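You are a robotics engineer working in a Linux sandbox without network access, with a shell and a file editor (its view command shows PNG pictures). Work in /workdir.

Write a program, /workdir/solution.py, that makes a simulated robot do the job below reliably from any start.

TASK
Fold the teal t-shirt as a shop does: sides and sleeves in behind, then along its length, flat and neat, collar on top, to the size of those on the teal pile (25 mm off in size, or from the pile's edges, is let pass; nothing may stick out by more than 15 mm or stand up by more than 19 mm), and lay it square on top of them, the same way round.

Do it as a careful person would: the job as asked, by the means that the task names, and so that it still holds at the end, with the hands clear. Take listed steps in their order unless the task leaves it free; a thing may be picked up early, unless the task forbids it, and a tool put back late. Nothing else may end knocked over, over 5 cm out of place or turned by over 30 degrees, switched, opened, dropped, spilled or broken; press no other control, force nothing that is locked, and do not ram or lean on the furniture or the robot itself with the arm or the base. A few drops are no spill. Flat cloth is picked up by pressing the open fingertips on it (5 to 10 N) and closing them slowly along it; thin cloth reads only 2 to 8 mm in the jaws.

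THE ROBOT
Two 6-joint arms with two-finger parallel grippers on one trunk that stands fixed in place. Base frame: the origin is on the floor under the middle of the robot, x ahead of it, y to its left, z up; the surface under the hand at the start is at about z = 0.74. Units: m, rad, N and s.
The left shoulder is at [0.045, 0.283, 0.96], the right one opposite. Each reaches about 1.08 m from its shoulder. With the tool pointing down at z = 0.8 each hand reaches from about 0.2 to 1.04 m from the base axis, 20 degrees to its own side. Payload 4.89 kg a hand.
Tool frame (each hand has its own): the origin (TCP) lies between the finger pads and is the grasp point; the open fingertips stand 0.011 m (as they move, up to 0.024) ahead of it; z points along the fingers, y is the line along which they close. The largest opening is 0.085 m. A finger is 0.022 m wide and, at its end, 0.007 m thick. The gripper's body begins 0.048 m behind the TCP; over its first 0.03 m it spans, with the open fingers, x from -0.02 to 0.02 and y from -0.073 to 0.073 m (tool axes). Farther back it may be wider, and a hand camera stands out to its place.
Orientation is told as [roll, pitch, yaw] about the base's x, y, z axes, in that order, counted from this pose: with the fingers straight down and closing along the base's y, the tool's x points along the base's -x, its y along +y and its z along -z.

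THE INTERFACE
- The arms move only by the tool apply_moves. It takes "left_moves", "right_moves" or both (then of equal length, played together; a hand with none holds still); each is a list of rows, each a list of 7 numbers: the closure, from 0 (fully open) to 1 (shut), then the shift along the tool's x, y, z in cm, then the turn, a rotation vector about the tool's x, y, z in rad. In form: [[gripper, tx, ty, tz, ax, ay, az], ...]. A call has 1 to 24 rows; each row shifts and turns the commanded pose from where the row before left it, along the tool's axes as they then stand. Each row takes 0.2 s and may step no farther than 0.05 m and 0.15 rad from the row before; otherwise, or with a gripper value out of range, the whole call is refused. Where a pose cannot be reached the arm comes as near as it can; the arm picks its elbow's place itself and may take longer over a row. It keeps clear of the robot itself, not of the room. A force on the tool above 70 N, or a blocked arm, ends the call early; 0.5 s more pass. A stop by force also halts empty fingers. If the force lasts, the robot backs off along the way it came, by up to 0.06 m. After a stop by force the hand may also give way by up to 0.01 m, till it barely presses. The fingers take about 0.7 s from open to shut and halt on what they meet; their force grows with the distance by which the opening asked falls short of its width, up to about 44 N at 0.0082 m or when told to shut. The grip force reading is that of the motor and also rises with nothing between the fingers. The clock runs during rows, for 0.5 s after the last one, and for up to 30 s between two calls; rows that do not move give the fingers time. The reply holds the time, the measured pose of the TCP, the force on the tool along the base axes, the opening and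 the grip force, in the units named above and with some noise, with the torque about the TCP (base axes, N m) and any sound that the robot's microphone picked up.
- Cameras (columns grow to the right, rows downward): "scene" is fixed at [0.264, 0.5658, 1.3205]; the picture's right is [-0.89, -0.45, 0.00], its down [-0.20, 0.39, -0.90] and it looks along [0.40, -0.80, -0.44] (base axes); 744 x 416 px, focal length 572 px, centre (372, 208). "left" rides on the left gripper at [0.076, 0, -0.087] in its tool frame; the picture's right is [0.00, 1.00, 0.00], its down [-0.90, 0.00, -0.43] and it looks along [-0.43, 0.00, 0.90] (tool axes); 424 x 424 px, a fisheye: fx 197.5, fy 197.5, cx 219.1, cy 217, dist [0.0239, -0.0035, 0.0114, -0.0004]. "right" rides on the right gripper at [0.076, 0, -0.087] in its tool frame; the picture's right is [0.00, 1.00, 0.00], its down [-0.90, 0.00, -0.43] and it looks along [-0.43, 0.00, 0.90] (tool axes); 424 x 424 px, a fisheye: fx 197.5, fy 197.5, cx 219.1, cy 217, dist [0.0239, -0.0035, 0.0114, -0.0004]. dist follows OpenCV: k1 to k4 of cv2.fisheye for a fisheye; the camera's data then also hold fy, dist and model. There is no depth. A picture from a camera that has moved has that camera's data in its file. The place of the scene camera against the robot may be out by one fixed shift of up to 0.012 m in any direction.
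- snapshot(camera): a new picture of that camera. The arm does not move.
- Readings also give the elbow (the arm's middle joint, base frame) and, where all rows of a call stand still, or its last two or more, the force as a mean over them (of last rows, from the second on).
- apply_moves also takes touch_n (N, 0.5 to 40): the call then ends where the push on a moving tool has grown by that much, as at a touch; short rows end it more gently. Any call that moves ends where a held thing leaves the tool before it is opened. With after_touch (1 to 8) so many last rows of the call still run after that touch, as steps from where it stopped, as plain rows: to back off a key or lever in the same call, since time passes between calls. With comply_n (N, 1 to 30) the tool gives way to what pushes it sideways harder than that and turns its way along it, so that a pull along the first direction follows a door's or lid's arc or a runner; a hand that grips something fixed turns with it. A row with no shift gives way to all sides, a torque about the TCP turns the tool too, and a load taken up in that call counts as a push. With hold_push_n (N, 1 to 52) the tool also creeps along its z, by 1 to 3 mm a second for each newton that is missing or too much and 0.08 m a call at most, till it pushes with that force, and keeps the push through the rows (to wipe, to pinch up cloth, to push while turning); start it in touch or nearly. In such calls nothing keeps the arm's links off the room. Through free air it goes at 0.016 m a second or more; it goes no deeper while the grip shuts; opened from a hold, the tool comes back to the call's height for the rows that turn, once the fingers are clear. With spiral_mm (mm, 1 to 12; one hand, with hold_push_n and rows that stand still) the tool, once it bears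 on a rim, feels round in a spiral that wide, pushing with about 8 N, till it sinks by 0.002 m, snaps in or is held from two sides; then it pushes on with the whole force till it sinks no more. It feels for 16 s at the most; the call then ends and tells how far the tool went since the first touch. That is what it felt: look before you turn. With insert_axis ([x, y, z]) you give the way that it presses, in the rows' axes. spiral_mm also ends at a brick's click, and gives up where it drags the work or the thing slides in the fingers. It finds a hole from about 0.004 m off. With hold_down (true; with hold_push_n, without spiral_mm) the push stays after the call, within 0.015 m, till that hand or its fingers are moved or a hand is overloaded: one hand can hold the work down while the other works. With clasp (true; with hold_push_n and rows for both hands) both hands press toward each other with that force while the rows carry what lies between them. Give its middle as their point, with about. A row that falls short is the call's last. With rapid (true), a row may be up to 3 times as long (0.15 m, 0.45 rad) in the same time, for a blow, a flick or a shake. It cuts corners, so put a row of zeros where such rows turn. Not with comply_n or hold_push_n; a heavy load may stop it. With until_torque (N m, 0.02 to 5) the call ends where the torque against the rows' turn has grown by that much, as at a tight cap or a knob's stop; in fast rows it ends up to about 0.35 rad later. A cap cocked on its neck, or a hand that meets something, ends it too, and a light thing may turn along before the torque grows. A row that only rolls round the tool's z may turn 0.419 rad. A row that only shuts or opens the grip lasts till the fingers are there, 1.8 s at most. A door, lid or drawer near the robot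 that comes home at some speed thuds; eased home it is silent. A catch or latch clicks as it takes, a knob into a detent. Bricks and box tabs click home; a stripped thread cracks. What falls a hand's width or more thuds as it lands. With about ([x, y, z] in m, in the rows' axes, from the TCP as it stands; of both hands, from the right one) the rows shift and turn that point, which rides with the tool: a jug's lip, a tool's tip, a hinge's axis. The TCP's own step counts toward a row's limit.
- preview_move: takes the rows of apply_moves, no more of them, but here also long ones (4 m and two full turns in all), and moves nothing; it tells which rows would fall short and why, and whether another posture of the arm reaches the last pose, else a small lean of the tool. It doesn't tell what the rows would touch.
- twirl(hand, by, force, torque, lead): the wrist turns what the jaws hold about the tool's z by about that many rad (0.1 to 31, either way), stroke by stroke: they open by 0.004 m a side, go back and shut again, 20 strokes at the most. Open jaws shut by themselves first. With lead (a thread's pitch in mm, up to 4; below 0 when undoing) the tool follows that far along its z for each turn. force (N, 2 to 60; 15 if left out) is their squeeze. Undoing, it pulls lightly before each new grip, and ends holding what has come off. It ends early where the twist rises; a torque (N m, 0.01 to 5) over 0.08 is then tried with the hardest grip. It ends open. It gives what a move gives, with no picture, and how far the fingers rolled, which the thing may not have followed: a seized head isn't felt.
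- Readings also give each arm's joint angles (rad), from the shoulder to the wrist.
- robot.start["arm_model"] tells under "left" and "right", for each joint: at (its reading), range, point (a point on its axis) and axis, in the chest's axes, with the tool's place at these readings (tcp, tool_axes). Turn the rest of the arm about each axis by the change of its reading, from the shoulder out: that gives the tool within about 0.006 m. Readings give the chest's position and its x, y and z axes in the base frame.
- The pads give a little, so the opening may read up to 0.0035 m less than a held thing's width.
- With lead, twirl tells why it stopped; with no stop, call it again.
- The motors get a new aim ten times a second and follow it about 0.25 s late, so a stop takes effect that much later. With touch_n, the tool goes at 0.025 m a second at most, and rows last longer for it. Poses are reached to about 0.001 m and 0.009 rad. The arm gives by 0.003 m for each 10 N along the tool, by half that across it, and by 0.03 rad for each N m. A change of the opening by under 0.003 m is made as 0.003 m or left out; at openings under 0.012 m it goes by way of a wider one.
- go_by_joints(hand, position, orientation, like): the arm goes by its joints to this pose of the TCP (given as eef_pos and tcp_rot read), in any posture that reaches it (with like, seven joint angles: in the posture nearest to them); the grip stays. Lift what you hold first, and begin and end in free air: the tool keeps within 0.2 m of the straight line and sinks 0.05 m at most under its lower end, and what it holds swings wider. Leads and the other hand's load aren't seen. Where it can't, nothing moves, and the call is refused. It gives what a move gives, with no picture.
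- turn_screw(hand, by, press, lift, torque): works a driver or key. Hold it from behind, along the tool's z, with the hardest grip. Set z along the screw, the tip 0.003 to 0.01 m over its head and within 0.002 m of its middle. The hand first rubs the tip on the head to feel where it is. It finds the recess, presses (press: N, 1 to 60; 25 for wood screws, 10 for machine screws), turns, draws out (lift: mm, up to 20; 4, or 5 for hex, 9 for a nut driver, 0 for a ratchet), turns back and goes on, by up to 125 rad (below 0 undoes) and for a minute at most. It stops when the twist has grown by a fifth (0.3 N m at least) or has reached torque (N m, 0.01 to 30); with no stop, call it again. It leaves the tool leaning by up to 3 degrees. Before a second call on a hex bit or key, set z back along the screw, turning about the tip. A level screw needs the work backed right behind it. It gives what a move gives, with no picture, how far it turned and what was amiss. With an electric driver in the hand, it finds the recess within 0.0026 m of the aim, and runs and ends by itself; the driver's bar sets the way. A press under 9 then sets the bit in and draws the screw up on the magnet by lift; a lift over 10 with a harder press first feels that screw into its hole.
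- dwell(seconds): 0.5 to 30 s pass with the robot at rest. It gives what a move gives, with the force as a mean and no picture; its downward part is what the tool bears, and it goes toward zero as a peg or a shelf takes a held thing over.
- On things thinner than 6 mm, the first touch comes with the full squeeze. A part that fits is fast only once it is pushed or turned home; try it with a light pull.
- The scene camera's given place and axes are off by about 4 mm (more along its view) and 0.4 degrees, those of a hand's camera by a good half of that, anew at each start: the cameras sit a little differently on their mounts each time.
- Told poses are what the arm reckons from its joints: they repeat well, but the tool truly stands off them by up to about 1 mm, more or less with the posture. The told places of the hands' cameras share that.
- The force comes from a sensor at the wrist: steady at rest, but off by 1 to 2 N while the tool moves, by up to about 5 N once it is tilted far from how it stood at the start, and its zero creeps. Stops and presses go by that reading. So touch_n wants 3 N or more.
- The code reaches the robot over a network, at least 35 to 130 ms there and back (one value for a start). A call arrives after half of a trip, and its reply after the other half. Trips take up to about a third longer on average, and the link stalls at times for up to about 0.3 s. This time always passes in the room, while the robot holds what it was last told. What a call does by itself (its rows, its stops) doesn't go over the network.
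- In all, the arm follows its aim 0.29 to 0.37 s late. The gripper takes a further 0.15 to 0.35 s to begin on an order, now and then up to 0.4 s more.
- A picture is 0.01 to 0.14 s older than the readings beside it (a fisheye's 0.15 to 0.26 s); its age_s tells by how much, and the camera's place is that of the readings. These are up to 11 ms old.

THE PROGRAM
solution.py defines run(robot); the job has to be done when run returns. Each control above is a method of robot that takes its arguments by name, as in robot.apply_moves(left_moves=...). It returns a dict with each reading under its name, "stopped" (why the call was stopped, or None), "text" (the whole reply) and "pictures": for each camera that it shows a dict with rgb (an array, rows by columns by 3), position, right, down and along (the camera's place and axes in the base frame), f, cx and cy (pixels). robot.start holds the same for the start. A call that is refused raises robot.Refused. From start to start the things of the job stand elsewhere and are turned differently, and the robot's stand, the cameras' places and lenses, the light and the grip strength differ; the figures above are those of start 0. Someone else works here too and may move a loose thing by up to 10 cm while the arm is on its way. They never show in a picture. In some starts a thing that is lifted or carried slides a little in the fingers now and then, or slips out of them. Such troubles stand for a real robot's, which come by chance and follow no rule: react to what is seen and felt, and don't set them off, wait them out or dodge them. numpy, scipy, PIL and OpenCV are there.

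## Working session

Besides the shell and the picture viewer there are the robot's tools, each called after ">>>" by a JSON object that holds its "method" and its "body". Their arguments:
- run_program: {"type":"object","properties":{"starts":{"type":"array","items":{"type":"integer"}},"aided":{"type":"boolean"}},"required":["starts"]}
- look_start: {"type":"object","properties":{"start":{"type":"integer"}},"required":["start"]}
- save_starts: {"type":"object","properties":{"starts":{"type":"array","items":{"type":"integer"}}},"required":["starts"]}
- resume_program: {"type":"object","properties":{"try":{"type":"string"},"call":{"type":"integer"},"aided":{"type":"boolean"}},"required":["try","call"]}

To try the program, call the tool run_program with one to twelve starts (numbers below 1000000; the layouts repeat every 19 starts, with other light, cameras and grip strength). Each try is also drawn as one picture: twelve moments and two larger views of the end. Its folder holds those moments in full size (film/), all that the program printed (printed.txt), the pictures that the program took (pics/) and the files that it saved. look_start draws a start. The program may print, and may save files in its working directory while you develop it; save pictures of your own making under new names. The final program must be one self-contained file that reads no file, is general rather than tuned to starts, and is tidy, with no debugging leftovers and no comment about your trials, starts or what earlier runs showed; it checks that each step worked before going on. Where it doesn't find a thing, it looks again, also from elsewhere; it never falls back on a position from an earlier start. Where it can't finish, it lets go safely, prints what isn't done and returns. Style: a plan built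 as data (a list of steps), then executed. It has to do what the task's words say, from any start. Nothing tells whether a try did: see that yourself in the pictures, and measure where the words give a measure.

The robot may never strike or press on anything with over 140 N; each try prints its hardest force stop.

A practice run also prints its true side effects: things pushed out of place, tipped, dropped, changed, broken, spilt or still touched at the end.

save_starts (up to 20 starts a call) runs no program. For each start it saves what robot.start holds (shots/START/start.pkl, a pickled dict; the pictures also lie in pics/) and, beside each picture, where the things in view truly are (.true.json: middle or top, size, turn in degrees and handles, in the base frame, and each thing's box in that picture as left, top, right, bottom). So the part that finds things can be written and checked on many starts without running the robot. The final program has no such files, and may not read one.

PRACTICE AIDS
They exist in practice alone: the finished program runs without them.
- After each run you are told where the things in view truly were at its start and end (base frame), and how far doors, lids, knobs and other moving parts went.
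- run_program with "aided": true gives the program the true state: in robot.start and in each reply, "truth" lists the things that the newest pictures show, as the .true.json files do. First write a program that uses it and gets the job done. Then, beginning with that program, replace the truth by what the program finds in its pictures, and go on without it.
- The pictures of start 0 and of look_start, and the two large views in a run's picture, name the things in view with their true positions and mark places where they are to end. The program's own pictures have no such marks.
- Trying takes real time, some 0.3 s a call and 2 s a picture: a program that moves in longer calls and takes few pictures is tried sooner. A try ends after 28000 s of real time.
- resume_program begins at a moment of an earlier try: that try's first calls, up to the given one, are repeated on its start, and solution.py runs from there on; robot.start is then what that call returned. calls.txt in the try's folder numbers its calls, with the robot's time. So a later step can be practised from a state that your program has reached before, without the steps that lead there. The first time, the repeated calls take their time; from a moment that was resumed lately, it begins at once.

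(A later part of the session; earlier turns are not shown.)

```bash
cd /workdir/fin && cat a_geom.py b_arms.py
```

```text
"""Folds the teal t-shirt as a shop does and lays it on the teal pile.

The shirt is taken from the basket, shaken out with both hands and laid flat, face up.  Each side
is tucked in behind by lifting the shirt along the fold and laying it down again.  The strip is
then lifted across its length and laid on the pile.  The basket and the tray under the pile are
slid about to make room and to bring the pile within reach of both hands, and are put back.
"""
from collections import namedtuple
from itertools import combinations

import cv2
import numpy as np
from scipy.spatial.transform import Rotation

HANDS = ("left", "right")
OTHER = {"left": "right", "right": "left"}
SIDE = {"left": 1.0, "right": -1.0}
UP = np.array([0.0, 0.0, 1.0])
FINGERS_DOWN = np.diag([-1.0, 1.0, -1.0])
OPEN = 0.085
STIFFNESS = 2700.0

TABLE = 0.74
TABLE_NEAR, TABLE_LEFT = 0.39, 0.125
TRAY_SIZE = np.array([0.402, 0.315])
PILE_SIZE, PILE_TOP = np.array([0.372, 0.286]), TABLE + 0.043
BASKET_SIZE, BASKET_TOP = np.array([0.29, 0.22]), TABLE + 0.085


class Setback(Exception):
    """A step did not work."""


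def expect(condition, complaint):
    if not condition:
        raise Setback(complaint)


# ---------------------------------------------------------------- geometry

def norm(v):
    return np.linalg.norm(v, axis=-1)


def unit(v):
    return np.asarray(v, float) / (norm(v) + 1e-12)


def heading(angle):
    return np.array([np.cos(angle), np.sin(angle)])


def angle_of(v):
    return float(np.arctan2(v[1], v[0]))


def left_of(v):
    return np.array([-v[1], v[0]])


def wrap(angle, period=2 * np.pi):
    return (angle + period / 2) % period - period / 2


def at(xy, z):
    return np.array([xy[0], xy[1], z], float)


class Frame:
    """A place and a heading on the table: u runs along the heading, v to its left."""

    def __init__(self, origin, angle):
        self.origin, self.angle = np.asarray(origin, float)[:2], float(angle)
        self.axes = np.stack([heading(angle), left_of(heading(angle))])

    def xy(self, uv):
        return self.origin + np.asarray(uv, float) @ self.axes

    def uv(self, xy):
        return (np.asarray(xy, float)[..., :2] - self.origin) @ self.axes.T

    def near(self, other, distance, angle):
        return norm(self.origin - other.origin) < distance and abs(wrap(self.angle - other.angle)) < angle


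# ---------------------------------------------------------------- arms

def tool(yaw, lean=(0.0, 0.0)):
    """Fingers down and turned by yaw, then leant so that they point along the level vector `lean` (rad)."""
    return (Rotation.from_rotvec(-at(left_of(lean), 0.0)) * Rotation.from_rotvec(yaw * UP)).as_matrix() @ FINGERS_DOWN


def tip_ahead(gap):
    """How far the fingertips, which swing on links, stand ahead of the TCP at this opening."""
    return np.sqrt(0.0572 ** 2 - (gap / 2 - 0.0053) ** 2) - 0.0332


# Where a hand is to be at the end of a leg: the place of its fingertips, their gap, its yaw and its
# lean.  What is left out stays as it is; unless `exact`, the hand leans further if the reach needs it.
To = namedtuple("To", "tip gap yaw lean exact", defaults=(None, None, None, (0.0, 0.0), False))


class Arm:
    """One arm: its commanded pose and what it can reach."""

    def __init__(self, name, start):
        model = start["arm_model"][name]
        joints = np.array(model["point"]) + start["chest position"]
        tcp = np.array(model["tcp"]) + start["chest position"]
        normal = unit(model["axis"][1])
        flat = joints - np.outer(joints @ normal, normal)
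        self.name = name
        self.base = joints[0]
        self.span = norm(flat[3] - flat[1]) + norm(flat[4] - flat[3])
        self.offset = (joints[5] - joints[0]) @ normal
        self.wrist = abs((joints[6] - joints[5]) @ model["axis"][5])
        self.hand = abs((tcp - joints[5]) @ model["axis"][6])
        self.gap, self.yaw = OPEN, 0.0
        self.sync(start)

    def sync(self, reading):
        self.pos = np.array(reading[self.name + "_eef_pos"], float)
        turn = Rotation.from_euler("xyz", reading[self.name + "_tcp_rot"])
        self.rot = turn.as_matrix() @ FINGERS_DOWN
        self.yaw += wrap(2 * np.arctan2(*turn.as_quat()[2:]) - self.yaw)

    @property
    def tip(self):
        return self.pos + tip_ahead(self.gap) * self.rot[:, 2]

    @property
    def lean(self):
        return unit(self.rot[:2, 2]) * np.arccos(np.clip(-self.rot[2, 2], -1.0, 1.0))

    def shifted(self, by, gap=None):
        return To(self.tip + by, gap, self.yaw, self.lean, True)

    def bearing(self, point):
        return angle_of(np.asarray(point)[:2] - self.base[:2])

    def slack(self, tip, rot):
        """By how much the arm is longer than this pose needs."""
        centre = tip - (self.hand + 0.02) * rot[:, 2] - self.base
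        plane = angle_of(centre) - np.arcsin(np.clip(self.offset / norm(centre[:2]), -1.0, 1.0))
        normal = at(left_of(heading(plane)), 0.0)
        return self.span - norm(centre - self.offset * normal - self.wrist * unit(np.cross(rot[:, 2], normal)))

    def within_reach(self, tip, yaw, lean):
        """The tool with the least further lean that reaches this place with ease."""
        options = []
        for more in np.arange(0.0, 1.9, 0.05):
            rot = tool(yaw, np.asarray(lean) + more * heading(self.bearing(tip)))
            options.append((self.slack(tip, rot), rot))
            if options[-1][0] > 0.016:
                break
        return max(options, key=lambda option: option[0])[1]

    def level(self, point, closing):
        """Yaw and lean that set both fingertips on the table, closing along `closing` as nearly as the reach allows."""
        bearing = self.bearing(point)
        wanted = bearing + wrap(angle_of(closing) - np.pi / 2 - bearing, np.pi)
        options = [(lean + abs(yaw - wanted) / 2, yaw, lean)
                   for yaw in np.linspace(wanted, bearing, 6) for lean in np.arange(0.0, 0.76, 0.05)]
        for _, yaw, lean in sorted(options):
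            if self.slack(at(point, TABLE), tool(yaw, lean * heading(yaw))) > 0.008:
                return yaw, lean
        return bearing, 0.75

    def lean_for(self, point, yaw, wanted=0.0):
        """The lean about the closing line, nearest to the wanted one, that lets the fingertips reach the table here."""
        sign = np.sign(np.cos(yaw - self.bearing(point)))
        leans = wanted + sign * np.arange(0.0, 0.7, 0.05)
        return next((lean for lean in leans if self.slack(at(point, TABLE), tool(yaw, lean * heading(yaw))) > 0.008),
                    leans[-1])

    def aim(self, to):
        """Takes this aim as the commanded pose."""
        self.gap = self.gap if to.gap is None else to.gap
        if to.tip is not None:
            tip = np.asarray(to.tip, float)
            self.yaw = self.yaw if to.yaw is None else to.yaw
            self.rot = tool(self.yaw, to.lean) if to.exact else self.within_reach(tip, self.yaw, to.lean)
            self.pos = tip - tip_ahead(self.gap) * self.rot[:, 2]


class Rig:
    """Both arms.  A leg is a dict with a `To` for each hand that moves, and with `step` (m a row) or `rows`."""

    def __init__(self, robot):
        self.robot = robot
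        self.reading = robot.start
        self.arms = {name: Arm(name, robot.start) for name in HANDS}

    def rows(self, leg, whole=False):
        starts, count = {}, leg.get("rows", 1)
        for name, arm in self.arms.items():
            pos, rot, yaw = arm.pos, arm.rot, arm.yaw
            arm.aim(leg.get(name, To()))
            shift, turn = arm.pos - pos, Rotation.from_matrix(rot.T @ arm.rot).as_rotvec()
            if (rot @ turn)[2] * (arm.yaw - yaw) < -3.0:    # the short way round would wind up the wrist
                turn -= 2 * np.pi * unit(turn)
            starts[name] = rot, shift, turn
            count = max(count, int(np.ceil(max(norm(shift) / leg.get("step", 0.13), norm(turn) / 0.4) - 1e-6)))
        count = 1 if whole else count
        rows = {}
        for name, (rot, shift, turn) in starts.items():
            axes = rot @ Rotation.from_rotvec(np.outer(np.arange(count) / count, turn)).as_matrix()
            closure = float(np.clip(1 - self.arms[name].gap / OPEN, 0.0, 1.0))
            rows[name] = [[closure, *(100 * shift @ a / count).tolist(), *(turn / count).tolist()] for a in axes]
        return rows

    def play(self, *legs, **options):
        """Plays the legs in as few calls as possible; tells whether the hands got to their end."""
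        used = [name for name in HANDS if any(name in leg for leg in legs)]
        parts = [self.rows(leg) for leg in legs]
        rows = {name: [row for part in parts for row in part[name]] for name in used}
        arrived = True
        for first in range(0, len(rows[used[0]]), 24):
            batch = {name + "_moves": rows[name][first:first + 24] for name in used}
            sizes = np.concatenate(list(batch.values()))
            rapid = bool(norm(sizes[:, 1:4]).max() > 4.95 or norm(sizes[:, 4:]).max() > 0.149)
            self.reading = self.robot.apply_moves(**batch, **options, **({"rapid": True} if rapid else {}))
            arrived = not self.reading["stopped"] and "out of reach" not in self.reading["text"]
            if not arrived:
                break
        arrived = arrived and all(norm(self.reading[name + "_eef_pos"] - self.arms[name].pos) < 0.015 for name in used)
        if not arrived:
            for name in used:
                self.arms[name].sync(self.reading)
        return arrived

    def move(self, *legs, **options):
        expect(self.play(*legs, **options), "a move was stopped or fell short")

    def reaches(self, *legs):
        """Whether the arms could play the legs, clear of each other."""
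        kept = {name: dict(vars(arm)) for name, arm in self.arms.items()}
        parts = [self.rows(leg, whole=True) for leg in legs]
        for name, arm in self.arms.items():
            vars(arm).update(kept[name])
        reply = self.robot.preview_move(**{name + "_moves": [part[name][0] for part in parts] for name in HANDS})
        return "fall short" not in reply["text"]

    def holds(self, name, thickness=0.0007):
        return self.arms[name].gap == 0.0 and self.reading[name + "_finger_gap"] > thickness

    def carry(self, *legs):
        """Moves, and checks that each shut hand still holds its thing."""
        self.move(*legs)
        expect(all(self.holds(name) for name in HANDS if self.arms[name].gap == 0.0), "a shut hand holds nothing")

    def look(self, name, *legs):
        """Plays the legs, comes to rest and takes a picture with that hand's camera."""
        self.move(*legs, {name: To(), "rows": 2})
        for arm in self.arms.values():
            arm.sync(self.reading)
        return View(self.robot.snapshot(camera=name)["pictures"][name])

    def pinch(self, spots, gap=0.05, press=8.0, floor=TABLE, feel=False):
        """Presses the open fingertips on the cloth and shuts them slowly along it.

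        `spots` gives for each hand a point and a list of (yaw, lean), best first.  With `feel` the
        hand feels its way down, for cloth that lies in a bunch.
        """
        def leg(above, opening=gap, before=gap):
            ahead = tip_ahead(opening) - tip_ahead(before)
            return {name: To(tips[name] + above * UP + ahead * tool(yaw, lean * heading(yaw))[:, 2], opening,
                             yaw, lean * heading(yaw), above < 0.05) for name, (yaw, lean) in ways.items()}

        for choice in range(max(len(options) for _, options in spots.values())):
            ways = {name: options[min(choice, len(options) - 1)] for name, (_, options) in spots.items()}
            tips = {name: at(spots[name][0], floor + 0.009 * np.sin(abs(lean))) for name, (_, lean) in ways.items()}
            if self.reaches(leg(0.08), leg(0.04), leg(0.0)):
                break
        else:
            raise Setback("the cloth lies out of reach")
        if feel:
            self.move(leg(0.08), leg(0.04))
            self.play(leg(0.0) | {"step": 0.01}, touch_n=6.0)
        else:
            self.move(leg(0.08), leg(0.015), leg(0.0), {name: To() for name in spots} | {"rows": 2})
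        for name in spots:
            excess = self.reading[name + "_force"][2] - press
            tips[name] = self.arms[name].tip + np.clip(excess / STIFFNESS, -0.003, 0.008) * UP
        openings = np.linspace(gap, 0.0, int(gap / 0.012) + 1)
        self.play(*(leg(0.0, opening, before) for opening, before in zip(openings, [gap, *openings])))
        expect(all(self.holds(name) for name in spots), "a pinch took no cloth")

    def let_go(self, brush=(0.0, 0.0, 0.0)):
        """Opens both hands a little, brushes the gripped ridge over, and draws them up out of the cloth."""
        self.move(dict.fromkeys(HANDS, To(gap=0.025)))
        self.move(*({name: arm.shifted(brush + out * (2 * UP - arm.rot[:, 2])) for name, arm in self.arms.items()}
                    | {"step": 0.03} for out in (0.0, 0.02)))


class Bar:
    """Both hands as the ends of a bar.  At angle 0 it lies across the table with the left hand on the left."""

    def __init__(self, rig):
        self.rig = rig
        left, right = (rig.arms[name].tip for name in HANDS)
        self.centre = (left + right)[:2] / 2
        self.width = norm(left - right)
        self.angle = wrap(angle_of(left - right) - np.pi / 2)
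        self.twist = {name: rig.arms[name].yaw - self.angle for name in HANDS}
        self.leans = {name: Frame((0.0, 0.0), self.angle).uv(rig.arms[name].lean) for name in HANDS}

    def to(self, centre, z, angle=0.0, lean=0.0, keep=0.0, inward=0.0, step=0.05):
        """A leg.  The hands `keep` a share of the lean that they gripped with, and lean ahead and `inward`."""
        frame = Frame(centre, angle)
        return {name: To(at(frame.xy((0.0, SIDE[name] * self.width / 2)), z), None, angle + self.twist[name],
                         (keep * self.leans[name] + (lean, -SIDE[name] * inward)) @ frame.axes)
                for name in HANDS} | {"step": step}

    def stretch(self, most, ease):
        """Draws the hands apart till the cloth pulls; from then on they keep `ease` closer than that."""
        left, right = (self.rig.arms[name] for name in HANDS)
        apart = unit(left.tip - right.tip) * most / 2
        self.rig.play({"left": left.shifted(apart), "right": right.shifted(-apart), "step": 0.01}, touch_n=4.0)
        expect(all(self.rig.holds(name) for name in HANDS), "a hand lost its hold")
        self.width = norm(left.tip - right.tip) - ease
```

```bash
cd /workdir/fin && cat c_sight.py
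```

```text
# ---------------------------------------------------------------- sight

CELL = 0.002
MAP_CORNER, MAP_CELLS = np.array([0.16, -1.2]), (550, 760)

# The left half of the flat shirt's outline; u runs from the middle of the hem to the collar.
HEM = [(0.0, 0.0), (0.0, 0.228)]
FLANK = [(0.0, 0.228), (0.39, 0.228)]
SLEEVE = [(0.40, 0.232), (0.383, 0.28), (0.504, 0.35), (0.607, 0.2)]
SHOULDER = [(0.607, 0.2), (0.655, 0.09), (0.674, 0.072), (0.663, 0.03), (0.662, 0.0)]
SHIRT_LENGTH = 0.674
LOGO_AT = 0.463


def outline(left=(), right=()):
    """Points and outward normals along left-hand lines, and along the mirror images of others."""
    points, normals = [], []
    for side, lines in ((1.0, left), (-1.0, right)):
        for line in map(np.array, lines):
            for a, b in zip(line, line[1:]):
                count = int(np.ceil(norm(b - a) / 0.015))
                points.extend((a + np.outer((np.arange(count) + 0.5) / count, b - a)) * [1.0, side])
                normals.extend([left_of(unit(b - a)) * [1.0, side]] * count)
    return np.array(points), np.array(normals)


def box_outline(size):
    u, v = size / 2
    half = [(-u, 0.0), (-u, v), (u, v), (u, 0.0)]
    return outline([half], [half])


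def pile_outline():
    u, v = PILE_SIZE / 2 - (0.002, 0.006)
    collar = u - 0.008
    half = [(-u, 0.0), (-u, v), (collar - 0.037, v)] + [(collar - SHIRT_LENGTH + a, b) for a, b in SHOULDER[1:]]
    return outline([half], [half])


def cells_of(xy):
    return np.rint((xy - MAP_CORNER) / CELL).astype(int)


def points_of(mask):
    return MAP_CORNER + CELL * np.argwhere(mask)


MAP_POINTS = points_of(np.ones(MAP_CELLS, bool))


def blurred(image, width):
    return cv2.GaussianBlur(image.astype(np.float32), (0, 0), width)


def is_teal(colours):
    r, g, b = cv2.split(blurred(colours, 0.8))
    return (r < 0.76 * np.minimum(g, b)) & (g > 25) & (np.abs(g - b) < 0.3 * g)


def locate(image, shape, guesses, shift, turn, band):
    """The frame, within shift and turn of a guess, in which the outline best parts high cells from low ones.

    Also tells how well it does, from 0 to 1.  An edge counts if it is within about `band` of the outline.
    """
    values = blurred(image, band / CELL / 2).ravel()
    points, normals = shape
    stride = np.array([MAP_CELLS[1], 1])

    def search(guess, shift, turn, step):
        count, size = int(np.ceil(shift / step)), max(1, round(step / CELL))
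        moves = size * np.mgrid[-count:count + 1, -count:count + 1].reshape(2, -1).T
        pivot, best = points.mean(0), (-1.0, guess)
        for angle in guess.angle + np.linspace(-turn, turn, 2 * int(np.ceil(turn * 0.2 / step)) + 1):
            frame = Frame(Frame(guess.xy(pivot), angle).xy(-pivot), angle)
            inner, outer = (values.take((moves @ stride)[:, None] + cells_of(frame.xy(points + out * normals)) @ stride,
                                        mode="clip") for out in (-band, band))
            scores = (inner - outer).mean(1)
            if scores.max() > best[0]:
                best = float(scores.max()), Frame(frame.origin + CELL * moves[scores.argmax()], angle)
        return best

    step = CELL * max(2, round(0.7 * band / CELL))
    rough = max((search(guess, shift, turn, step) for guess in guesses), key=lambda found: found[0],
                default=(0.0, None))[1]
    return (None, 0.0) if rough is None else search(rough, step, step / 0.2, CELL)[::-1]


def blobs(mask, least=0.01):
    """The connected parts of a mask that cover at least that many square metres, filled, the largest first."""
    contours, _ = cv2.findContours(mask.astype(np.uint8), cv2.RETR_EXTERNAL, cv2.CHAIN_APPROX_NONE)
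    contours = sorted((c for c in contours if cv2.contourArea(c) * CELL ** 2 > least), key=cv2.contourArea)
    return [cv2.drawContours(np.zeros(MAP_CELLS, np.uint8), [c], 0, 1, -1) > 0 for c in contours[::-1]]


def interior(mask):
    return points_of(cv2.distanceTransform(mask.astype(np.uint8), cv2.DIST_L2, 5) * CELL > 0.025)


def covered_by(frame, size):
    return np.all(np.abs(frame.uv(MAP_POINTS)) < np.asarray(size) / 2, axis=1).reshape(MAP_CELLS)


class View:
    """A picture of a hand's fisheye camera, read as a map of the table at any height."""

    def __init__(self, picture):
        self.picture = picture

    def sample(self, points):
        """The colours that the camera saw toward a grid of points."""
        p = self.picture
        rays = (points - p["position"]).astype(np.float32)
        x, y, z = (rays @ np.asarray(p[axis], np.float32) for axis in ("right", "down", "along"))
        radius = np.hypot(x, y) + 1e-9
        off_axis = np.arctan2(radius, z)
        bent = off_axis * np.polyval(np.float32([*p["dist"][::-1], 1.0]), off_axis ** 2) / radius
        columns, rows = p["cx"] + p["f"] * bent * x, p["cy"] + p["fy"] * bent * y
        return cv2.remap(p["rgb"], np.float32(columns), np.float32(rows), cv2.INTER_CUBIC).astype(np.float32)

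    def colours(self, z):
        return self.sample(np.column_stack([MAP_POINTS, np.full(len(MAP_POINTS), z)]).reshape(*MAP_CELLS, 3))

    def teal(self, z):
        return is_teal(self.colours(z))

    def basket(self, angle):
        r, g, b = cv2.split(blurred(self.colours(BASKET_TOP), 0.8))
        hulls = np.zeros(MAP_CELLS, np.uint8)
        guesses = []
        for blob in blobs((r > 1.5 * g) & (r > 2.1 * b) & (r > 45), 0.008):
            cv2.fillConvexPoly(hulls, cv2.convexHull(cv2.findNonZero(blob.astype(np.uint8))), 1)
            points = points_of(blob)
            guesses.append(Frame((points.min(0) + points.max(0)) / 2, angle))
        frame, score = locate(hulls, box_outline(BASKET_SIZE), guesses, 0.06, 1.0, 0.008)
        return frame if score > 0.4 else None

    def pile(self, last, top):
        teal = blobs(self.teal(top - 0.004), 0.04)
        guesses = [Frame(points_of(blob).mean(0), 0.0) for blob in teal] + ([last] if last else [])
        frame, score = locate(sum(teal, np.zeros(MAP_CELLS)), pile_outline(), guesses, 0.05, 0.8, 0.012)
        return frame if score > 0.45 else None

    def shirt(self, pile):
        teal = self.teal(TABLE + 0.007) & ~covered_by(pile, TRAY_SIZE + 0.02)
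        return next((Cloth(blob, teal) for blob in blobs(teal) if points_of(blob)[:, 0].max() > TABLE_NEAR), None)

    def weave(self, points):
        """The fine pattern of the teal cloth toward a grid of points, and where there is such cloth."""
        colours = self.sample(points)
        cloth = cv2.morphologyEx(is_teal(colours).astype(np.uint8), cv2.MORPH_CLOSE, np.ones((21, 21)))
        cv2.fillPoly(cloth, cv2.findContours(cloth, cv2.RETR_EXTERNAL, cv2.CHAIN_APPROX_NONE)[0], 1)
        inner = cv2.erode(cloth, np.ones((5, 5))).astype(np.float32)

        def mean(image, width):
            return blurred(image * inner, width) / (blurred(inner, width) + 1e-4)

        light = np.log(colours.mean(2) + 5)
        pattern = (mean(light, 0.6) - mean(light, 2.5)) * inner
        return pattern / np.sqrt(mean(pattern ** 2, 2.5) + 1e-5), cloth


def relief(views, pile):
    """Places in the pile's frame and the height of the cloth over the pile there: where the views' weaves agree."""
    uv = np.stack(np.mgrid[-0.23:0.23:0.0012, -0.19:0.19:0.0012], axis=-1)
    xy, heights, scores = pile.xy(uv), np.arange(-0.009, 0.075, 0.0015), []
    for height in heights:
        points = np.dstack([xy, np.full(xy.shape[:2], PILE_TOP + height)])
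        patterns, cloths = zip(*(view.weave(points) for view in views))
        agreement = np.mean([a * b for a, b in combinations(patterns, 2)], axis=0)
        scores.append(blurred(agreement, 5.0) * np.min(cloths, axis=0))
    best = cv2.medianBlur(np.argmax(scores, axis=0).astype(np.uint8), 17)
    sure = np.take_along_axis(np.array(scores), best[None], axis=0)[0] > 0.15
    sure = cv2.erode(sure.astype(np.uint8), np.ones((5, 5))) > 0
    return uv[sure], heights[best[sure]]


class Packet:
    """The folded shirt on the pile, by three views from above; the second is from over its middle."""

    def __init__(self, views, pile):
        self.uv, self.heights = relief(views, pile)
        teal = [blob for blob in blobs(views[1].teal(PILE_TOP + 0.015)) if blob[tuple(cells_of(pile.origin))]]
        expect(teal and (self.heights > 0.008).sum() > 10000, "the shirt is not seen on the pile")
        self.outer = pile.uv(points_of(teal[0]))
        self.level, top = np.percentile(self.heights, (50, 99.7))
        self.rise = top - self.level
        self.low, self.high = np.percentile(self.uv, (2, 98), axis=0) + [(0.018, 0.0), (-0.035, 0.0)]

    def outline_faults(self):
        beyond = np.array([-self.outer.min(0), self.outer.max(0)]) - PILE_SIZE / 2
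        raised = np.percentile(self.uv[self.heights > self.level - 0.013], (1, 99), axis=0) * [[-1.0], [1.0]]
        short = PILE_SIZE / 2 - raised - [(0.013, 0.013), (0.04, 0.013)]
        rows = [self.outer[np.abs(self.outer[:, 0] - u) < 0.005, 1] for u in np.arange(-0.15, 0.15, 0.01)]
        sides = np.array([(-row.min(), row.max()) for row in rows if len(row)])
        checks = [(beyond.max() < 0.018 and short.max() < 0.023, "an edge is off the pile's edge"),
                  (beyond.sum(0).max() < 0.02 and short.sum(0).max() < 0.024, "its size is not the pile's"),
                  ((sides - np.median(sides, axis=0)).max() < 0.0155, "a part sticks out"),
                  (self.rise < 0.03, "it is bunched up")]
        return [fault for fine, fault in checks if not fine]

    def rim(self):
        """Places along the four edges."""
        us, vs = np.linspace(self.low[0], self.high[0], 5), np.linspace(self.low[1], self.high[1], 6)
        return ([(u, vs[0]) for u in us[::-1]] + [(us[0], v) for v in vs[1:-1]]
                + [(u, vs[-1]) for u in us] + [(us[-1], v) for v in vs[-2:0:-1]])

    def bumps(self):
        """The highest places, a fingertip's reach apart."""
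        uv, heights, places = self.uv, self.heights, []
        while len(places) < 9 and heights.max(initial=0.0) > self.level + 0.007:
            crest = uv[heights > heights.max() - 0.002]
            place = crest[np.argmin(norm(crest - np.median(crest, axis=0)))]
            places.append(np.clip(place, self.low, self.high))
            rest = np.any(np.abs(uv - place) > (0.035, 0.025), axis=1)
            uv, heights = uv[rest], heights[rest]
        return places


class Cloth:
    """The shirt as one view shows it on the table."""

    def __init__(self, mask, teal):
        self.mask = mask
        self.points = points_of(mask)
        self.centre = self.points.mean(0)
        self.print = points_of(mask & ~teal)

    def corner(self, rank, near=None):
        """The point on the table that ranks highest, and the way from it into the cloth."""
        usable = (self.points[:, 0] > TABLE_NEAR + 0.005) & (self.points[:, 1] < TABLE_LEFT - 0.005)
        if near is not None:
            usable &= norm(self.points - near) < 0.1
        points = self.points[usable]
        expect(len(points) > 12, "a corner of the shirt is missing")
        best = points[np.argsort(-rank(points))[:12]]
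        point = best[norm(best - best[0]) < 0.03].mean(0)
        return point, unit(points[norm(points - point) < 0.05].mean(0) - point)

    def span(self, frame, axis, offset):
        """From where to where the cloth covers the line that runs along one axis of the frame at this offset."""
        uv = frame.uv(self.points)
        along = uv[np.abs(uv[:, 1 - axis] - offset) < 0.004, axis]
        expect(len(along), "the shirt is not where it should be")
        return along.min(), along.max()

    def edge(self, frame, weights, offsets):
        """The straight line along the frame's u that fits a mix of the right and the left edge, and its misfit."""
        across = np.array([self.span(frame, 1, offset) for offset in offsets]) @ weights
        slope, start = np.polyfit(offsets, across, 1)
        return Frame(frame.xy((0.0, start)), frame.angle + np.arctan(slope)), np.ptp(across - slope * offsets)

    def shows_logo(self, frame):
        return np.all(np.abs(frame.uv(self.print) - (LOGO_AT, 0.0)) < (0.07, 0.12), axis=1).sum() * CELL ** 2 > 0.0008

    def find(self, shape, angle, turn, shift=0.14):
        """Where a part of the shirt's outline lies, and how well it fits."""
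        guess = Frame(self.centre - 0.36 * heading(angle), angle)
        return locate(self.mask, shape, [guess], shift, turn, 0.02)

    def hem_corners(self):
        """A corner for each hand, if the hem lies free on the far side."""
        lines = [HEM, [HEM[1], (0.25, HEM[1][1])]]
        frame, score = self.find(outline(lines, lines), np.pi, 0.4)
        return score > 0.72 and {name: self.corner(lambda p: frame.uv(p) @ (-1.0, -SIDE[name]),
                                                   frame.xy((0.0, -SIDE[name] * HEM[1][1]))) for name in HANDS}

    def sleeve_tips(self):
        """A tip for each hand, if the shoulders and a sleeve lie free on the far side."""
        shapes = {name: outline(**{name: [SLEEVE, SHOULDER], OTHER[name]: [SHOULDER]}) for name in HANDS}
        fits = {name: self.find(shapes[name], -0.45 * SIDE[name], 0.65) for name in HANDS}
        free = max(HANDS, key=lambda name: fits[name][1])
        frame, score = fits[free]
        near = {free: frame.xy(np.multiply(SLEEVE[2], (1.0, SIDE[free]))), OTHER[free]: None}
        return score > 0.71 and {name: self.corner(lambda p: frame.uv(p) @ (0.22, SIDE[name]), near[name])
                                 for name in HANDS}

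    def side_ends(self, arms):
        """The far corner and the near one that is most likely the other end of the hem, for hands that reach them."""
        def doubt(pair):
            length = norm(pair["left"][0] - pair["right"][0])
            too_far = any(arms[name].level(*pair[name])[1] > 0.72 for name in HANDS)
            return abs(length - 0.4) + (length < 0.22) + 2 * too_far

        far = self.corner(lambda p: p[:, 0])
        pairs = [{name: self.corner(lambda p: p @ (-0.6, SIDE[name])), OTHER[name]: far} for name in HANDS]
        return min(pairs, key=doubt)
```

```bash
cd /workdir/fin && cat d_job.py
```

```text
# ---------------------------------------------------------------- the job

STRIP_WIDTH = 0.262
COLLAR_PART = 0.372
TRAY_ASIDE = Frame((0.5, -0.86), 0.0)
TRAY_NEAR = Frame((0.515, -0.06), 0.0)
BASKET_GRIP = (-0.05, -0.108)
BASKET_TURNED = Frame((1.018, -0.45), -np.pi / 2)
BASKET_ASIDE = Frame((1.018, -0.78), -np.pi / 2)
LEFT_AWAY = To((0.5, 0.4, 1.09), OPEN, 0.0)
RIGHT_AWAY = To((0.62, -0.5, 1.1), OPEN, 0.0)
OVER_TABLE = To((0.68, -0.2, 1.23), OPEN, 0.0, (0.15, 0.0), True)
OVER_STRIP = To((0.85, -0.22, 1.17), OPEN, 0.0)
OTHER_VIEWS = [To((0.62, y, 1.2), OPEN, 0.0) for y in (-0.45, -0.75, -0.1)]
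MOST_FOLDS = 3


class Job:
    """The steps of the plan, and what they have seen so far."""

    def __init__(self, robot):
        self.rig = Rig(robot)
        self.left, self.right = (self.rig.arms[name] for name in HANDS)
        self.basket = self.basket_home = self.pile = self.pile_home = None
        self.cloth = self.frame = self.grips = self.packet = None
        self.toward_tip = np.pi / 2
        self.on_pile = False
        self.folds = 0

    @property
    def pile_top(self):
        return PILE_TOP + 0.025 * self.on_pile

    @property
    def tray_is_aside(self):
        return self.pile.near(TRAY_ASIDE, 0.05, 0.2)

    @property
    def basket_is_aside(self):
        return self.basket.near(BASKET_ASIDE, 0.05, 0.25)

    # ------------------------------------------------------------ looking

    def search(self, find, what, first):
        """Looks from the first place and then from others till `find` gets something from the view."""
        for place in [first] + OTHER_VIEWS:
            leg = {"right": place} if self.rig.holds("left") else {"right": place, "left": LEFT_AWAY}
            found = find(self.rig.look("right", leg))
            if found:
                return found
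        raise Setback(f"I cannot find the {what}")

    def see_pile(self):
        above = To(at(self.pile.origin + (0.1, 0.0), 1.12), OPEN, 0.0) if self.pile else OTHER_VIEWS[1]
        self.pile = self.search(lambda view: view.pile(self.pile, self.pile_top), "teal pile", above)

    def see_basket(self):
        angle = self.basket.angle if self.basket else 0.0
        above = To(at(self.basket.xy(BASKET_GRIP), 0.99), OPEN, angle) if self.basket else OTHER_VIEWS[0]
        self.basket = self.search(lambda view: view.basket(angle), "basket", above)

    def see_cloth(self, place=OVER_TABLE):
        self.cloth = self.search(lambda view: view.shirt(self.pile), "shirt", place)
        return self.cloth

    def see_packet(self):
        views = [self.rig.look("right", {"left": LEFT_AWAY, "right": To(at(self.pile.xy(uv), 1.08), OPEN, 0.0)})
                 for uv in ((0.03, -0.08), (0.09, 0.0), (0.03, 0.08))]
        self.packet = Packet(views, self.pile)
        return self.packet

    def survey(self):
        self.see_basket()
        self.see_pile()

    # ------------------------------------------------------------ tray and basket

    def push_tray(self, goal):
        """One push with both open fingertips on the tray's edge, as far toward the goal as they can steer it."""
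        miss = self.pile.uv(goal.origin)
        axis = int(np.argmax(np.abs(miss)))
        forward = np.sign(miss[axis]) * self.pile.axes[axis]
        behind, beside, length = TRAY_SIZE[axis] / 2, TRAY_SIZE[1 - axis] / 2, abs(miss[axis])
        sideways = np.clip((goal.origin - self.pile.origin) @ left_of(forward), -0.3 * length, 0.3 * length)
        turn = np.clip(wrap(goal.angle - self.pile.angle), -1.5 * length, 1.5 * length)
        offset = np.clip(-(behind * sideways + 0.137 ** 2 * turn) / length, 0.06 - beside, beside - 0.06)
        start = Frame(self.pile.origin, angle_of(forward))
        end = Frame(start.xy((length, sideways)), start.angle + turn)
        yaw = start.angle if abs(start.angle) < 2.3 else wrap(start.angle + np.pi)

        def hand(frame, back, z):
            tip, turned = at(frame.xy((-behind - back, offset)), z), yaw + frame.angle - start.angle
            lean = self.right.lean_for(tip, turned, 0.15 * np.cos(yaw - start.angle))
            return {"right": To(tip, OPEN, turned, lean * heading(turned), z < 0.84)}

        if self.pile_home is None:
            pile = self.rig.look("right", hand(start, 0.04, 0.92)).pile(self.pile, self.pile_top)
            if pile and not pile.near(self.pile, 0.025, 0.15):
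                return
        self.rig.move(hand(start, 0.04, 0.92), hand(start, 0.04, self.pile_top + 0.01) | {"step": 0.07})
        if self.rig.play(hand(start, 0.04, TABLE + 0.004) | {"step": 0.02}, touch_n=6.0):
            self.rig.play(hand(start, 0.011, TABLE + 0.004), hand(end, 0.011, TABLE + 0.004) | {"step": 0.035})
            self.pile_home = self.pile_home or self.pile
            self.pile = Frame(end.origin, self.pile.angle + turn)
        back = at(-0.012 * heading(end.angle), 0.0)
        self.rig.move({"right": self.right.shifted(back)}, {"right": self.right.shifted(back + 0.15 * UP)})

    def slide_tray(self, goal, tolerance):
        for _ in range(6):
            if np.all(np.abs(goal.uv(self.pile.origin)) < tolerance) and self.pile.near(goal, 1.0, 0.12):
                return
            self.push_tray(goal)
            self.see_pile()
        raise Setback("the tray would not slide to its place")

    def move_basket(self, *way):
        """Takes the basket by a wall and slides it through these frames."""
        def hand(frame, z, gap=None, step=0.09):
            return {"right": To(at(frame.xy(BASKET_GRIP), z), gap, frame.angle), "step": step}

        self.see_basket()
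        self.rig.move(hand(self.basket, 0.92, 0.045), hand(self.basket, BASKET_TOP + 0.008))
        self.rig.move(hand(self.basket, BASKET_TOP - 0.015, step=0.02), touch_n=6.0)
        self.rig.carry(hand(self.basket, 0.79), {"right": To(gap=0.0)})
        self.basket_home = self.basket_home or self.basket
        self.rig.play(*(hand(frame, 0.79) for frame in (self.basket, *way)), hand(way[-1], 0.786))
        self.basket = Frame(Frame(self.right.tip, self.right.yaw).xy(np.negative(BASKET_GRIP)), self.right.yaw)
        self.rig.move({"right": To(gap=0.045)}, hand(self.basket, 0.9))
        self.see_basket()
        expect(self.basket.near(way[-1], 0.03, 0.2), "the basket is not where it should be")

    def clear_tray(self):
        self.slide_tray(TRAY_ASIDE, (0.013, 0.025))

    def clear_basket(self):
        if not self.basket_is_aside:
            self.move_basket(*([] if self.basket.near(BASKET_ASIDE, 0.2, 0.5) else [BASKET_TURNED]), BASKET_ASIDE)

    def fetch_tray(self):
        self.see_pile()
        nearest = self.cloth.points[:, 0].min() - TRAY_SIZE[0] / 2
        if self.tray_is_aside and self.pile.origin[0] > nearest - 0.012:
            self.slide_tray(Frame((nearest - 0.025, self.pile.origin[1]), 0.0), (0.012, 0.05))
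        self.slide_tray(Frame(np.minimum(TRAY_NEAR.origin, (nearest - 0.02, 0.0)), 0.0), (0.04, 0.04))

    def return_tray(self):
        self.see_pile()
        self.slide_tray(self.pile_home, (0.02, 0.02))

    def return_basket(self):
        self.move_basket(*([BASKET_TURNED] if self.basket.near(BASKET_ASIDE, 0.2, 0.5) else []), self.basket_home)

    # ------------------------------------------------------------ from the heap to the flat shirt

    def grab_from_basket(self):
        """Takes a handful from the top of the heap; tells whether the shirt was in the basket."""
        for z in (0.845, 0.815, 0.785):
            above = To(at(self.basket.xy((0.04, 0.0)), 1.03), OPEN, 0.0)
            view = self.rig.look("left", {"left": above, "right": RIGHT_AWAY})
            self.basket = view.basket(self.basket.angle) or self.basket
            inside = interior(view.teal(0.85) & covered_by(self.basket, BASKET_SIZE - 0.04))
            if not len(inside):
                return False
            point = inside[np.argmin(norm(inside - self.basket.xy((-0.043, 0.012))))]
            self.rig.move({"left": To(at(point, 0.95))}, {"left": To(at(point, z)), "step": 0.05},
                          {"left": To(gap=0.0)})
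            if self.rig.holds("left"):
                return True
        raise Setback("the hand took no cloth from the basket")

    def grab_from_table(self):
        """Pinches the shirt where it was left: beside the pile, or else on it."""
        cloth = self.rig.look("right", {"right": OVER_TABLE, "left": LEFT_AWAY}).shirt(self.pile)
        if cloth or not self.folds:
            inside = interior((cloth or self.see_cloth()).mask & covered_by(Frame((0.75, -0.3), 0.0), (0.7, 0.8)))
            expect(len(inside), "the shirt lies out of reach")
            point, floor = inside[np.argmin(norm(inside - (0.6, -0.05)))], TABLE
        else:
            point, floor = self.pile.xy((0.03, 0.0)), PILE_TOP
        self.rig.move({"right": RIGHT_AWAY, "left": To(at(point, 1.0))})
        self.rig.pinch({"left": (point, [self.left.level(point, (0.0, 1.0))])}, floor=floor, feel=True)

    def lift_shirt(self):
        """Hangs the shirt from the left hand, unless it lies on a table that is already clear."""
        if self.on_pile:
            self.see_pile()
            self.slide_tray(TRAY_NEAR, (0.08, 0.08))
        if not self.rig.holds("left"):
            if self.tray_is_aside and self.basket_is_aside:
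                return
            if norm(self.basket.origin - self.left.base[:2]) > 0.85 or not self.grab_from_basket():
                self.grab_from_table()
        tip = self.left.tip
        self.on_pile = False
        self.rig.carry({"left": To(at(tip, max(tip[2], 1.08)))}, {"left": To((0.58, 0.0, 1.48), yaw=0.0)},
                       {"left": To((0.56, 0.1 if self.tray_is_aside else 0.45, 1.48))})

    def pinch_corners(self, corners):
        self.rig.pinch({name: (point + 0.013 * inward, [self.rig.arms[name].level(point, inward)])
                        for name, (point, inward) in corners.items()}, feel=len(corners) == 1)

    def trail(self, holder, *legs):
        """Draws the hanging shirt over the table and takes its trailing tip with the other hand."""
        other = OTHER[holder]
        cloth = self.rig.look(other, *legs).shirt(self.pile)
        expect(cloth and self.rig.holds(holder), "the hand lost the shirt")
        hand = self.rig.arms[holder].tip[:2]
        self.pinch_corners({other: cloth.corner(lambda p: norm(p - hand) * ((p[:, 1] - hand[1]) * SIDE[other] > 0.05))})

    def take_tip(self):
        """Of a lying shirt, takes the sleeve from which it comes to lie face up, or else another tip each time."""
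        if self.rig.holds("left"):
            self.trail("left", {"left": To((0.6, -0.3, 1.33)), "right": To((0.68, -0.65, 1.09), OPEN, 0.0)},
                       {"left": To((0.6, 0.15, 0.856)), "step": 0.09}, {"right": To((0.68, -0.3, 1.04))})
        else:
            way = heading(self.toward_tip)
            self.toward_tip += 2.4
            corner = self.see_cloth().corner(lambda p: p @ way - (norm(p - self.right.base[:2]) > 1))
            self.pinch_corners({"right": corner})

    def take_opposite_tip(self):
        tip = self.right.tip
        self.rig.move({"left": To(gap=OPEN), "right": To(at(tip, 0.78))})
        self.trail("right", {"left": To((0.55, 0.35, 1.04), OPEN, 0.0), "right": To(at(tip, 1.08), yaw=0.3)},
                   {"right": To((0.62, -0.08, 1.555))}, {"right": To(), "rows": 2},
                   {"right": To((0.6, -0.6, 1.03)), "step": 0.09}, {"left": To((0.68, -0.02, 1.04))})

    def hold_up(self, centre, z, width, ease):
        """Lifts the shirt with both hands and draws it taut between them."""
        bar = Bar(self.rig)
        bar.width, bar.twist = min(bar.width, width), dict.fromkeys(HANDS, 0.0)
        self.rig.carry({name: To(arm.tip + 0.1 * UP) for name, arm in self.rig.arms.items()},
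                       bar.to(centre, z, step=0.13))
        bar.stretch(width + 0.13 - bar.width, ease)
        return bar

    def spread(self, width):
        bar = self.hold_up((0.62, -0.26), 1.34, width, 0.015)
        self.rig.carry(bar.to((0.955, -0.26), 1.32, step=0.13), bar.to((0.44, -0.26), 0.766, step=0.09))
        self.rig.let_go()

    def spread_by_tips(self):
        self.spread(0.62)

    def free_hem(self):
        """Spreads the shirt by its sleeves, which lays the hem free; while no sleeve shows, by one of its sides."""
        for spreads_left in (4, 3, 2, 1, 0):
            self.grips = self.see_cloth().hem_corners()
            if self.grips:
                return
            expect(spreads_left, "the hem does not come free")
            self.pinch_corners(self.cloth.sleeve_tips() or self.cloth.side_ends(self.rig.arms))
            self.spread(0.58)

    def lay_flat(self):
        """Hangs the shirt by its hem in front of the table and draws it up over the edge, which smooths it."""
        self.pinch_corners(self.grips)
        bar = self.hold_up((0.6, -0.19), 1.42, 0.41, 0.02)
        way = (0.34, 1.41, 0.1), (0.35, 1.08, 0.1), (0.6, 0.88, 0.07), (0.93, 0.78, 0.07), (1.025, 0.756, 0.05)
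        self.rig.carry(*(bar.to((x, -0.19), z, step=step) for x, z, step in way))
        self.rig.let_go()

    def see_flat(self):
        lines = [HEM, FLANK, SHOULDER]
        frame, score = self.see_cloth().find(outline(lines, lines), np.pi, 0.4)
        face_up = self.cloth.shows_logo(frame)
        self.toward_tip = -1.85 if face_up else np.pi / 2
        expect(face_up, "the shirt does not lie face up")
        expect(score > 0.76, "the shirt does not lie flat")
        self.frame = self.cloth.edge(frame, (0.5, 0.5), np.arange(0.08, 0.35, 0.01))[0]

    # ------------------------------------------------------------ folding

    def tuck_first_side(self):
        """Lifts the shirt along a fold, turns it collar left and draws it up over the table's edge, side under."""
        v_hem, v_shoulder = np.array([0.014, 0.024]) - STRIP_WIDTH / 2
        far = self.frame.xy((self.cloth.span(self.frame, 0, v_hem)[0] + 0.02, v_hem))
        near = self.frame.xy((self.cloth.span(self.frame, 0, v_shoulder)[1] - 0.016, v_shoulder))
        near[0] = max(near[0], TABLE_NEAR + 0.008)
        across = wrap(self.frame.angle - np.pi / 2)
        self.rig.pinch({"right": (far, [self.right.level(far, self.frame.axes[1])]),
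                        "left": (near, [(across, -lean) for lean in (0.3, 0.45, 0.6, 0.75)])}, gap=0.045)
        bar, y = Bar(self.rig), -0.228
        way = (0.345, 1.27, 0.08), (0.35, 1.04, 0.08), (0.6, 0.9, 0.07), (0.945, 0.79, 0.06), (0.985, 0.757, 0.02)
        self.rig.carry(bar.to(bar.centre, 0.79, bar.angle, keep=1.0, step=0.03),
                       bar.to((0.68, -0.12), 0.93, 1.42, keep=1.0),
                       bar.to((0.66, -0.2), 1.1, 1.1, keep=1.0, step=0.07),
                       bar.to((0.6, -0.22), 1.25, 0.7, keep=0.5, step=0.07),
                       bar.to((0.44, y), 1.28, 0.1, step=0.08),
                       *(bar.to((x, y), z, step=step) for x, z, step in way))
        self.rig.let_go()

    def see_first_side(self):
        cloth = self.see_cloth(OVER_STRIP)
        along = Frame((0.0, cloth.centre[1]), np.pi / 2)
        self.frame, misfit = cloth.edge(along, (1.0, 0.0), np.arange(-0.28, 0.21, 0.02))
        self.toward_tip = 2.9
        expect(misfit < 0.025 and self.frame.near(Frame((0.995, cloth.centre[1]), np.pi / 2), 0.06, 0.15),
               "the first side is not folded straight")
        expect(self.frame.uv(cloth.points)[:, 1].min() > -0.014, "a part of the first side sticks out")

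    def tuck_second_side(self):
        """Lifts the other fold over the first, so that the side hangs down, and lays it back on that side."""
        v = STRIP_WIDTH - 0.01
        hem, shoulder = self.cloth.span(self.frame, 0, v)
        angle = self.frame.angle - np.pi / 2
        self.rig.pinch({"left": (self.frame.xy((shoulder - 0.018, v)), [(angle - np.pi / 2, 0.0)]),
                        "right": (self.frame.xy((hem + 0.02, v)), [(angle + np.pi / 2, 0.0)])}, gap=0.045)
        bar = Bar(self.rig)
        line, width, legs = Frame(bar.centre, bar.angle), bar.width, []
        for ahead, z, lean, taut, step in ((0.02, 0.78, 0.0, 0.01, 0.03), (0.19, 0.96, 0.0, 0.02, 0.05),
                                           (0.21, 0.98, 0.0, 0.02, 0.05), (0.19, 0.96, 0.0, 0.02, 0.05),
                                           (0.02, 0.785, 0.2, 0.02, 0.04), (-0.005, 0.757, 0.35, 0.008, 0.02)):
            bar.width = width + taut
            legs.append(bar.to(line.xy((ahead, 0.0)), z, line.angle, lean, step=step))
        self.rig.carry(*legs)
        self.rig.let_go()

    def see_strip(self):
        cloth = self.see_cloth(OVER_STRIP)
        offsets = np.arange(-0.26, 0.27, 0.02)
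        self.frame = cloth.edge(Frame(cloth.centre, np.pi / 2), (0.5, 0.5), offsets)[0]
        widths = np.array([np.ptp(cloth.span(self.frame, 1, offset)) for offset in offsets])
        expect(np.all(np.abs(widths - STRIP_WIDTH) < 0.028), "the sides are not folded to the pile's width")

    def pinch_across(self):
        """Pinches the strip through both tucked sides, so that they stay in when it hangs."""
        u = self.frame.uv(self.cloth.points)[:, 0].max() - COLLAR_PART
        edges = np.array(self.cloth.span(self.frame, 1, u))
        for share in (1.0, 0.85):
            if self.rig.holds("left"):
                self.rig.let_go()
            far, near = (self.frame.xy((u, v)) for v in edges + share * np.array([0.05, -0.065]))
            yaw = min(self.frame.angle + np.pi / 2, self.right.bearing(far) + 2.85)
            ways = [(way, self.left.lean_for(near, way, 0.45)) for way in (-0.15, -0.3, -0.45, -0.6, -0.75)]
            if share == 1.0:
                self.rig.move({"right": To(at(far, 0.98), 0.08, np.pi / 2)})
            self.rig.pinch({"right": (far, [(yaw, self.right.lean_for(far, yaw))]), "left": (near, ways)}, 0.08, 10.0)
            if all(self.rig.holds(name, 0.005) for name in HANDS):
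                return

    def fold_onto_pile(self):
        """Lifts the strip across its length and lays it on the pile, with the lower part under the collar part."""
        self.pinch_across()
        self.folds += 1
        bar, pile = Bar(self.rig), self.pile
        bar.width += 0.005
        way = (0.336, 1.15, 0.05), (0.181, 1.03, 0.04), (-0.084, 0.86, 0.04), (-0.146, PILE_TOP + 0.022, 0.025)
        self.rig.carry(bar.to(bar.centre, 0.8, bar.angle, keep=1.0, step=0.03),
                       bar.to(bar.centre + (-0.01, 0.02), 1.0, bar.angle - 0.1, keep=1.0),
                       bar.to(bar.centre + (-0.01, 0.06), 1.15, bar.angle - 0.4, keep=1.0),
                       bar.to(pile.xy((0.336, -0.06)), 1.15, 0.55, keep=1.0, inward=0.05),
                       *(bar.to(pile.xy((u, 0.0)), z, pile.angle, keep=1.0, inward=0.1, step=step)
                         for u, z, step in way))
        self.rig.let_go(at(-0.03 * pile.axes[0], 0.008))
        self.on_pile = True

    def judge(self, faults):
        """A fault means folding anew, as long as there are tries left."""
        expect(not faults or self.folds >= MOST_FOLDS, " and ".join(faults))
        if faults:
            print("Not done: the shirt lies on the pile, but", " and ".join(faults))

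    def see_outline(self):
        self.judge(self.see_packet().outline_faults())

    def pat(self, places, low):
        """Presses the fingertips on these places of the folded shirt, down to `low` over the pile, three to a call."""
        def hand(uv, height, step=0.13):
            tip = at(self.pile.xy(uv), PILE_TOP + height)
            return {"right": To(tip, 0.035, self.pile.angle - np.pi / 2), "step": step}

        self.rig.move(hand(places[0], 0.11))
        for first in range(0, len(places), 3):
            self.rig.move(*(leg for uv in places[first:first + 3] for leg in
                            (hand(uv, 0.062), hand(uv, low, 0.033), hand(uv, low) | {"rows": 2}, hand(uv, 0.062))))

    def pat_flat(self):
        """Pats the edges and the bumps lightly, then firmly, and once more what still stands up."""
        for low in (0.007, -0.002):
            self.pat(self.see_packet().rim() + self.packet.bumps(), low)
        if self.see_packet().rise > 0.011:
            self.pat(self.packet.bumps(), -0.002)
            self.see_packet()

    def see_flatness(self):
        self.judge(["a part stands up"] if self.packet.rise > 0.0185 else [])

    # ------------------------------------------------------------ ending

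    def let_go(self, keep_hanging=False):
        """Puts down what the hands hold and lifts them clear; a shirt that hangs from the left hand may be kept."""
        rig = self.rig
        hanging = next((name for name in HANDS if rig.holds(name) and rig.arms[name].tip[2] > 0.9), None)
        for name in sorted(HANDS, key=lambda name: -rig.arms[name].tip[0]):
            if name != hanging:
                tip = rig.arms[name].tip
                rig.play({name: To(gap=0.045)}, {name: To(at(tip, max(tip[2], 0.95))), "step": 0.05})
        if hanging:
            rig.play({"right": RIGHT_AWAY} if hanging == "left" else {"left": LEFT_AWAY})
        if hanging == "right" or hanging and not keep_hanging:
            x = 0.65 if self.tray_is_aside else 0.8
            rig.play({hanging: To((0.6, -0.15, 1.5), yaw=0.0)}, {hanging: To((x, -0.15, 1.35))},
                     {hanging: To((x, -0.15, 0.83)), "step": 0.08})
            rig.play({hanging: To(gap=OPEN)}, {hanging: To((x, -0.15, 1.0))})

    def clear_hands(self):
        self.rig.move({"left": LEFT_AWAY, "right": OTHER_VIEWS[0]})


# ---------------------------------------------------------------- the plan

# When a step fails, the hands let go and the plan goes on from the step `back_to`; when it fails
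# twice running, from the `back_to` of that one.
Step = namedtuple("Step", "what do back_to")

PLAN = [
    Step("find the basket and the pile", Job.survey, Job.survey),
    Step("slide the tray aside", Job.clear_tray, Job.survey),
    Step("lift the shirt", Job.lift_shirt, Job.survey),
    Step("keep the tray aside", Job.clear_tray, Job.lift_shirt),
    Step("slide the basket aside", Job.clear_basket, Job.lift_shirt),
    Step("take a tip of the shirt", Job.take_tip, Job.lift_shirt),
    Step("take the opposite tip", Job.take_opposite_tip, Job.lift_shirt),
    Step("spread the shirt by these tips", Job.spread_by_tips, Job.lift_shirt),
    Step("spread it till its hem lies free", Job.free_hem, Job.lift_shirt),
    Step("lay the shirt flat", Job.lay_flat, Job.free_hem),
    Step("make sure that it lies flat and face up", Job.see_flat, Job.lift_shirt),
    Step("fold the first side and sleeve in behind", Job.tuck_first_side, Job.see_flat),
    Step("make sure of the first side", Job.see_first_side, Job.lift_shirt),
    Step("fold the second side and sleeve in behind", Job.tuck_second_side, Job.see_first_side),
    Step("make sure of the width", Job.see_strip, Job.lift_shirt),
    Step("bring the pile near", Job.fetch_tray, Job.see_strip),
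    Step("fold the shirt along its length onto the pile", Job.fold_onto_pile, Job.see_strip),
    Step("make sure that it lies neat and square on the pile", Job.see_outline, Job.lift_shirt),
    Step("put the tray back", Job.return_tray, Job.return_tray),
    Step("pat the folded shirt flat", Job.pat_flat, Job.pat_flat),
    Step("make sure that nothing stands up", Job.see_flatness, Job.lift_shirt),
    Step("put the basket back", Job.return_basket, Job.return_basket),
    Step("take the hands clear", Job.clear_hands, Job.clear_hands),
]
MOST_SETBACKS = 12


def run(robot):
    job = Job(robot)
    order = [step.do for step in PLAN]
    index, failed = 0, []
    while index < len(PLAN):
        step = PLAN[index]
        try:
            step.do(job)
            index += 1
        except (Setback, robot.Refused) as trouble:
            print(f"Could not {step.what}: {trouble}.")
            failed.append(step)
            job.let_go(keep_hanging=len(failed) <= MOST_SETBACKS)
            if len(failed) > MOST_SETBACKS:
                print("Not done:", "; ".join(step.what for step in PLAN[index:]))
                return
            back_to = PLAN[order.index(step.back_to)].back_to if failed[-2:] == [step, step] else step.back_to
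            index = order.index(Job.lift_shirt if job.rig.holds("left") else back_to)
```

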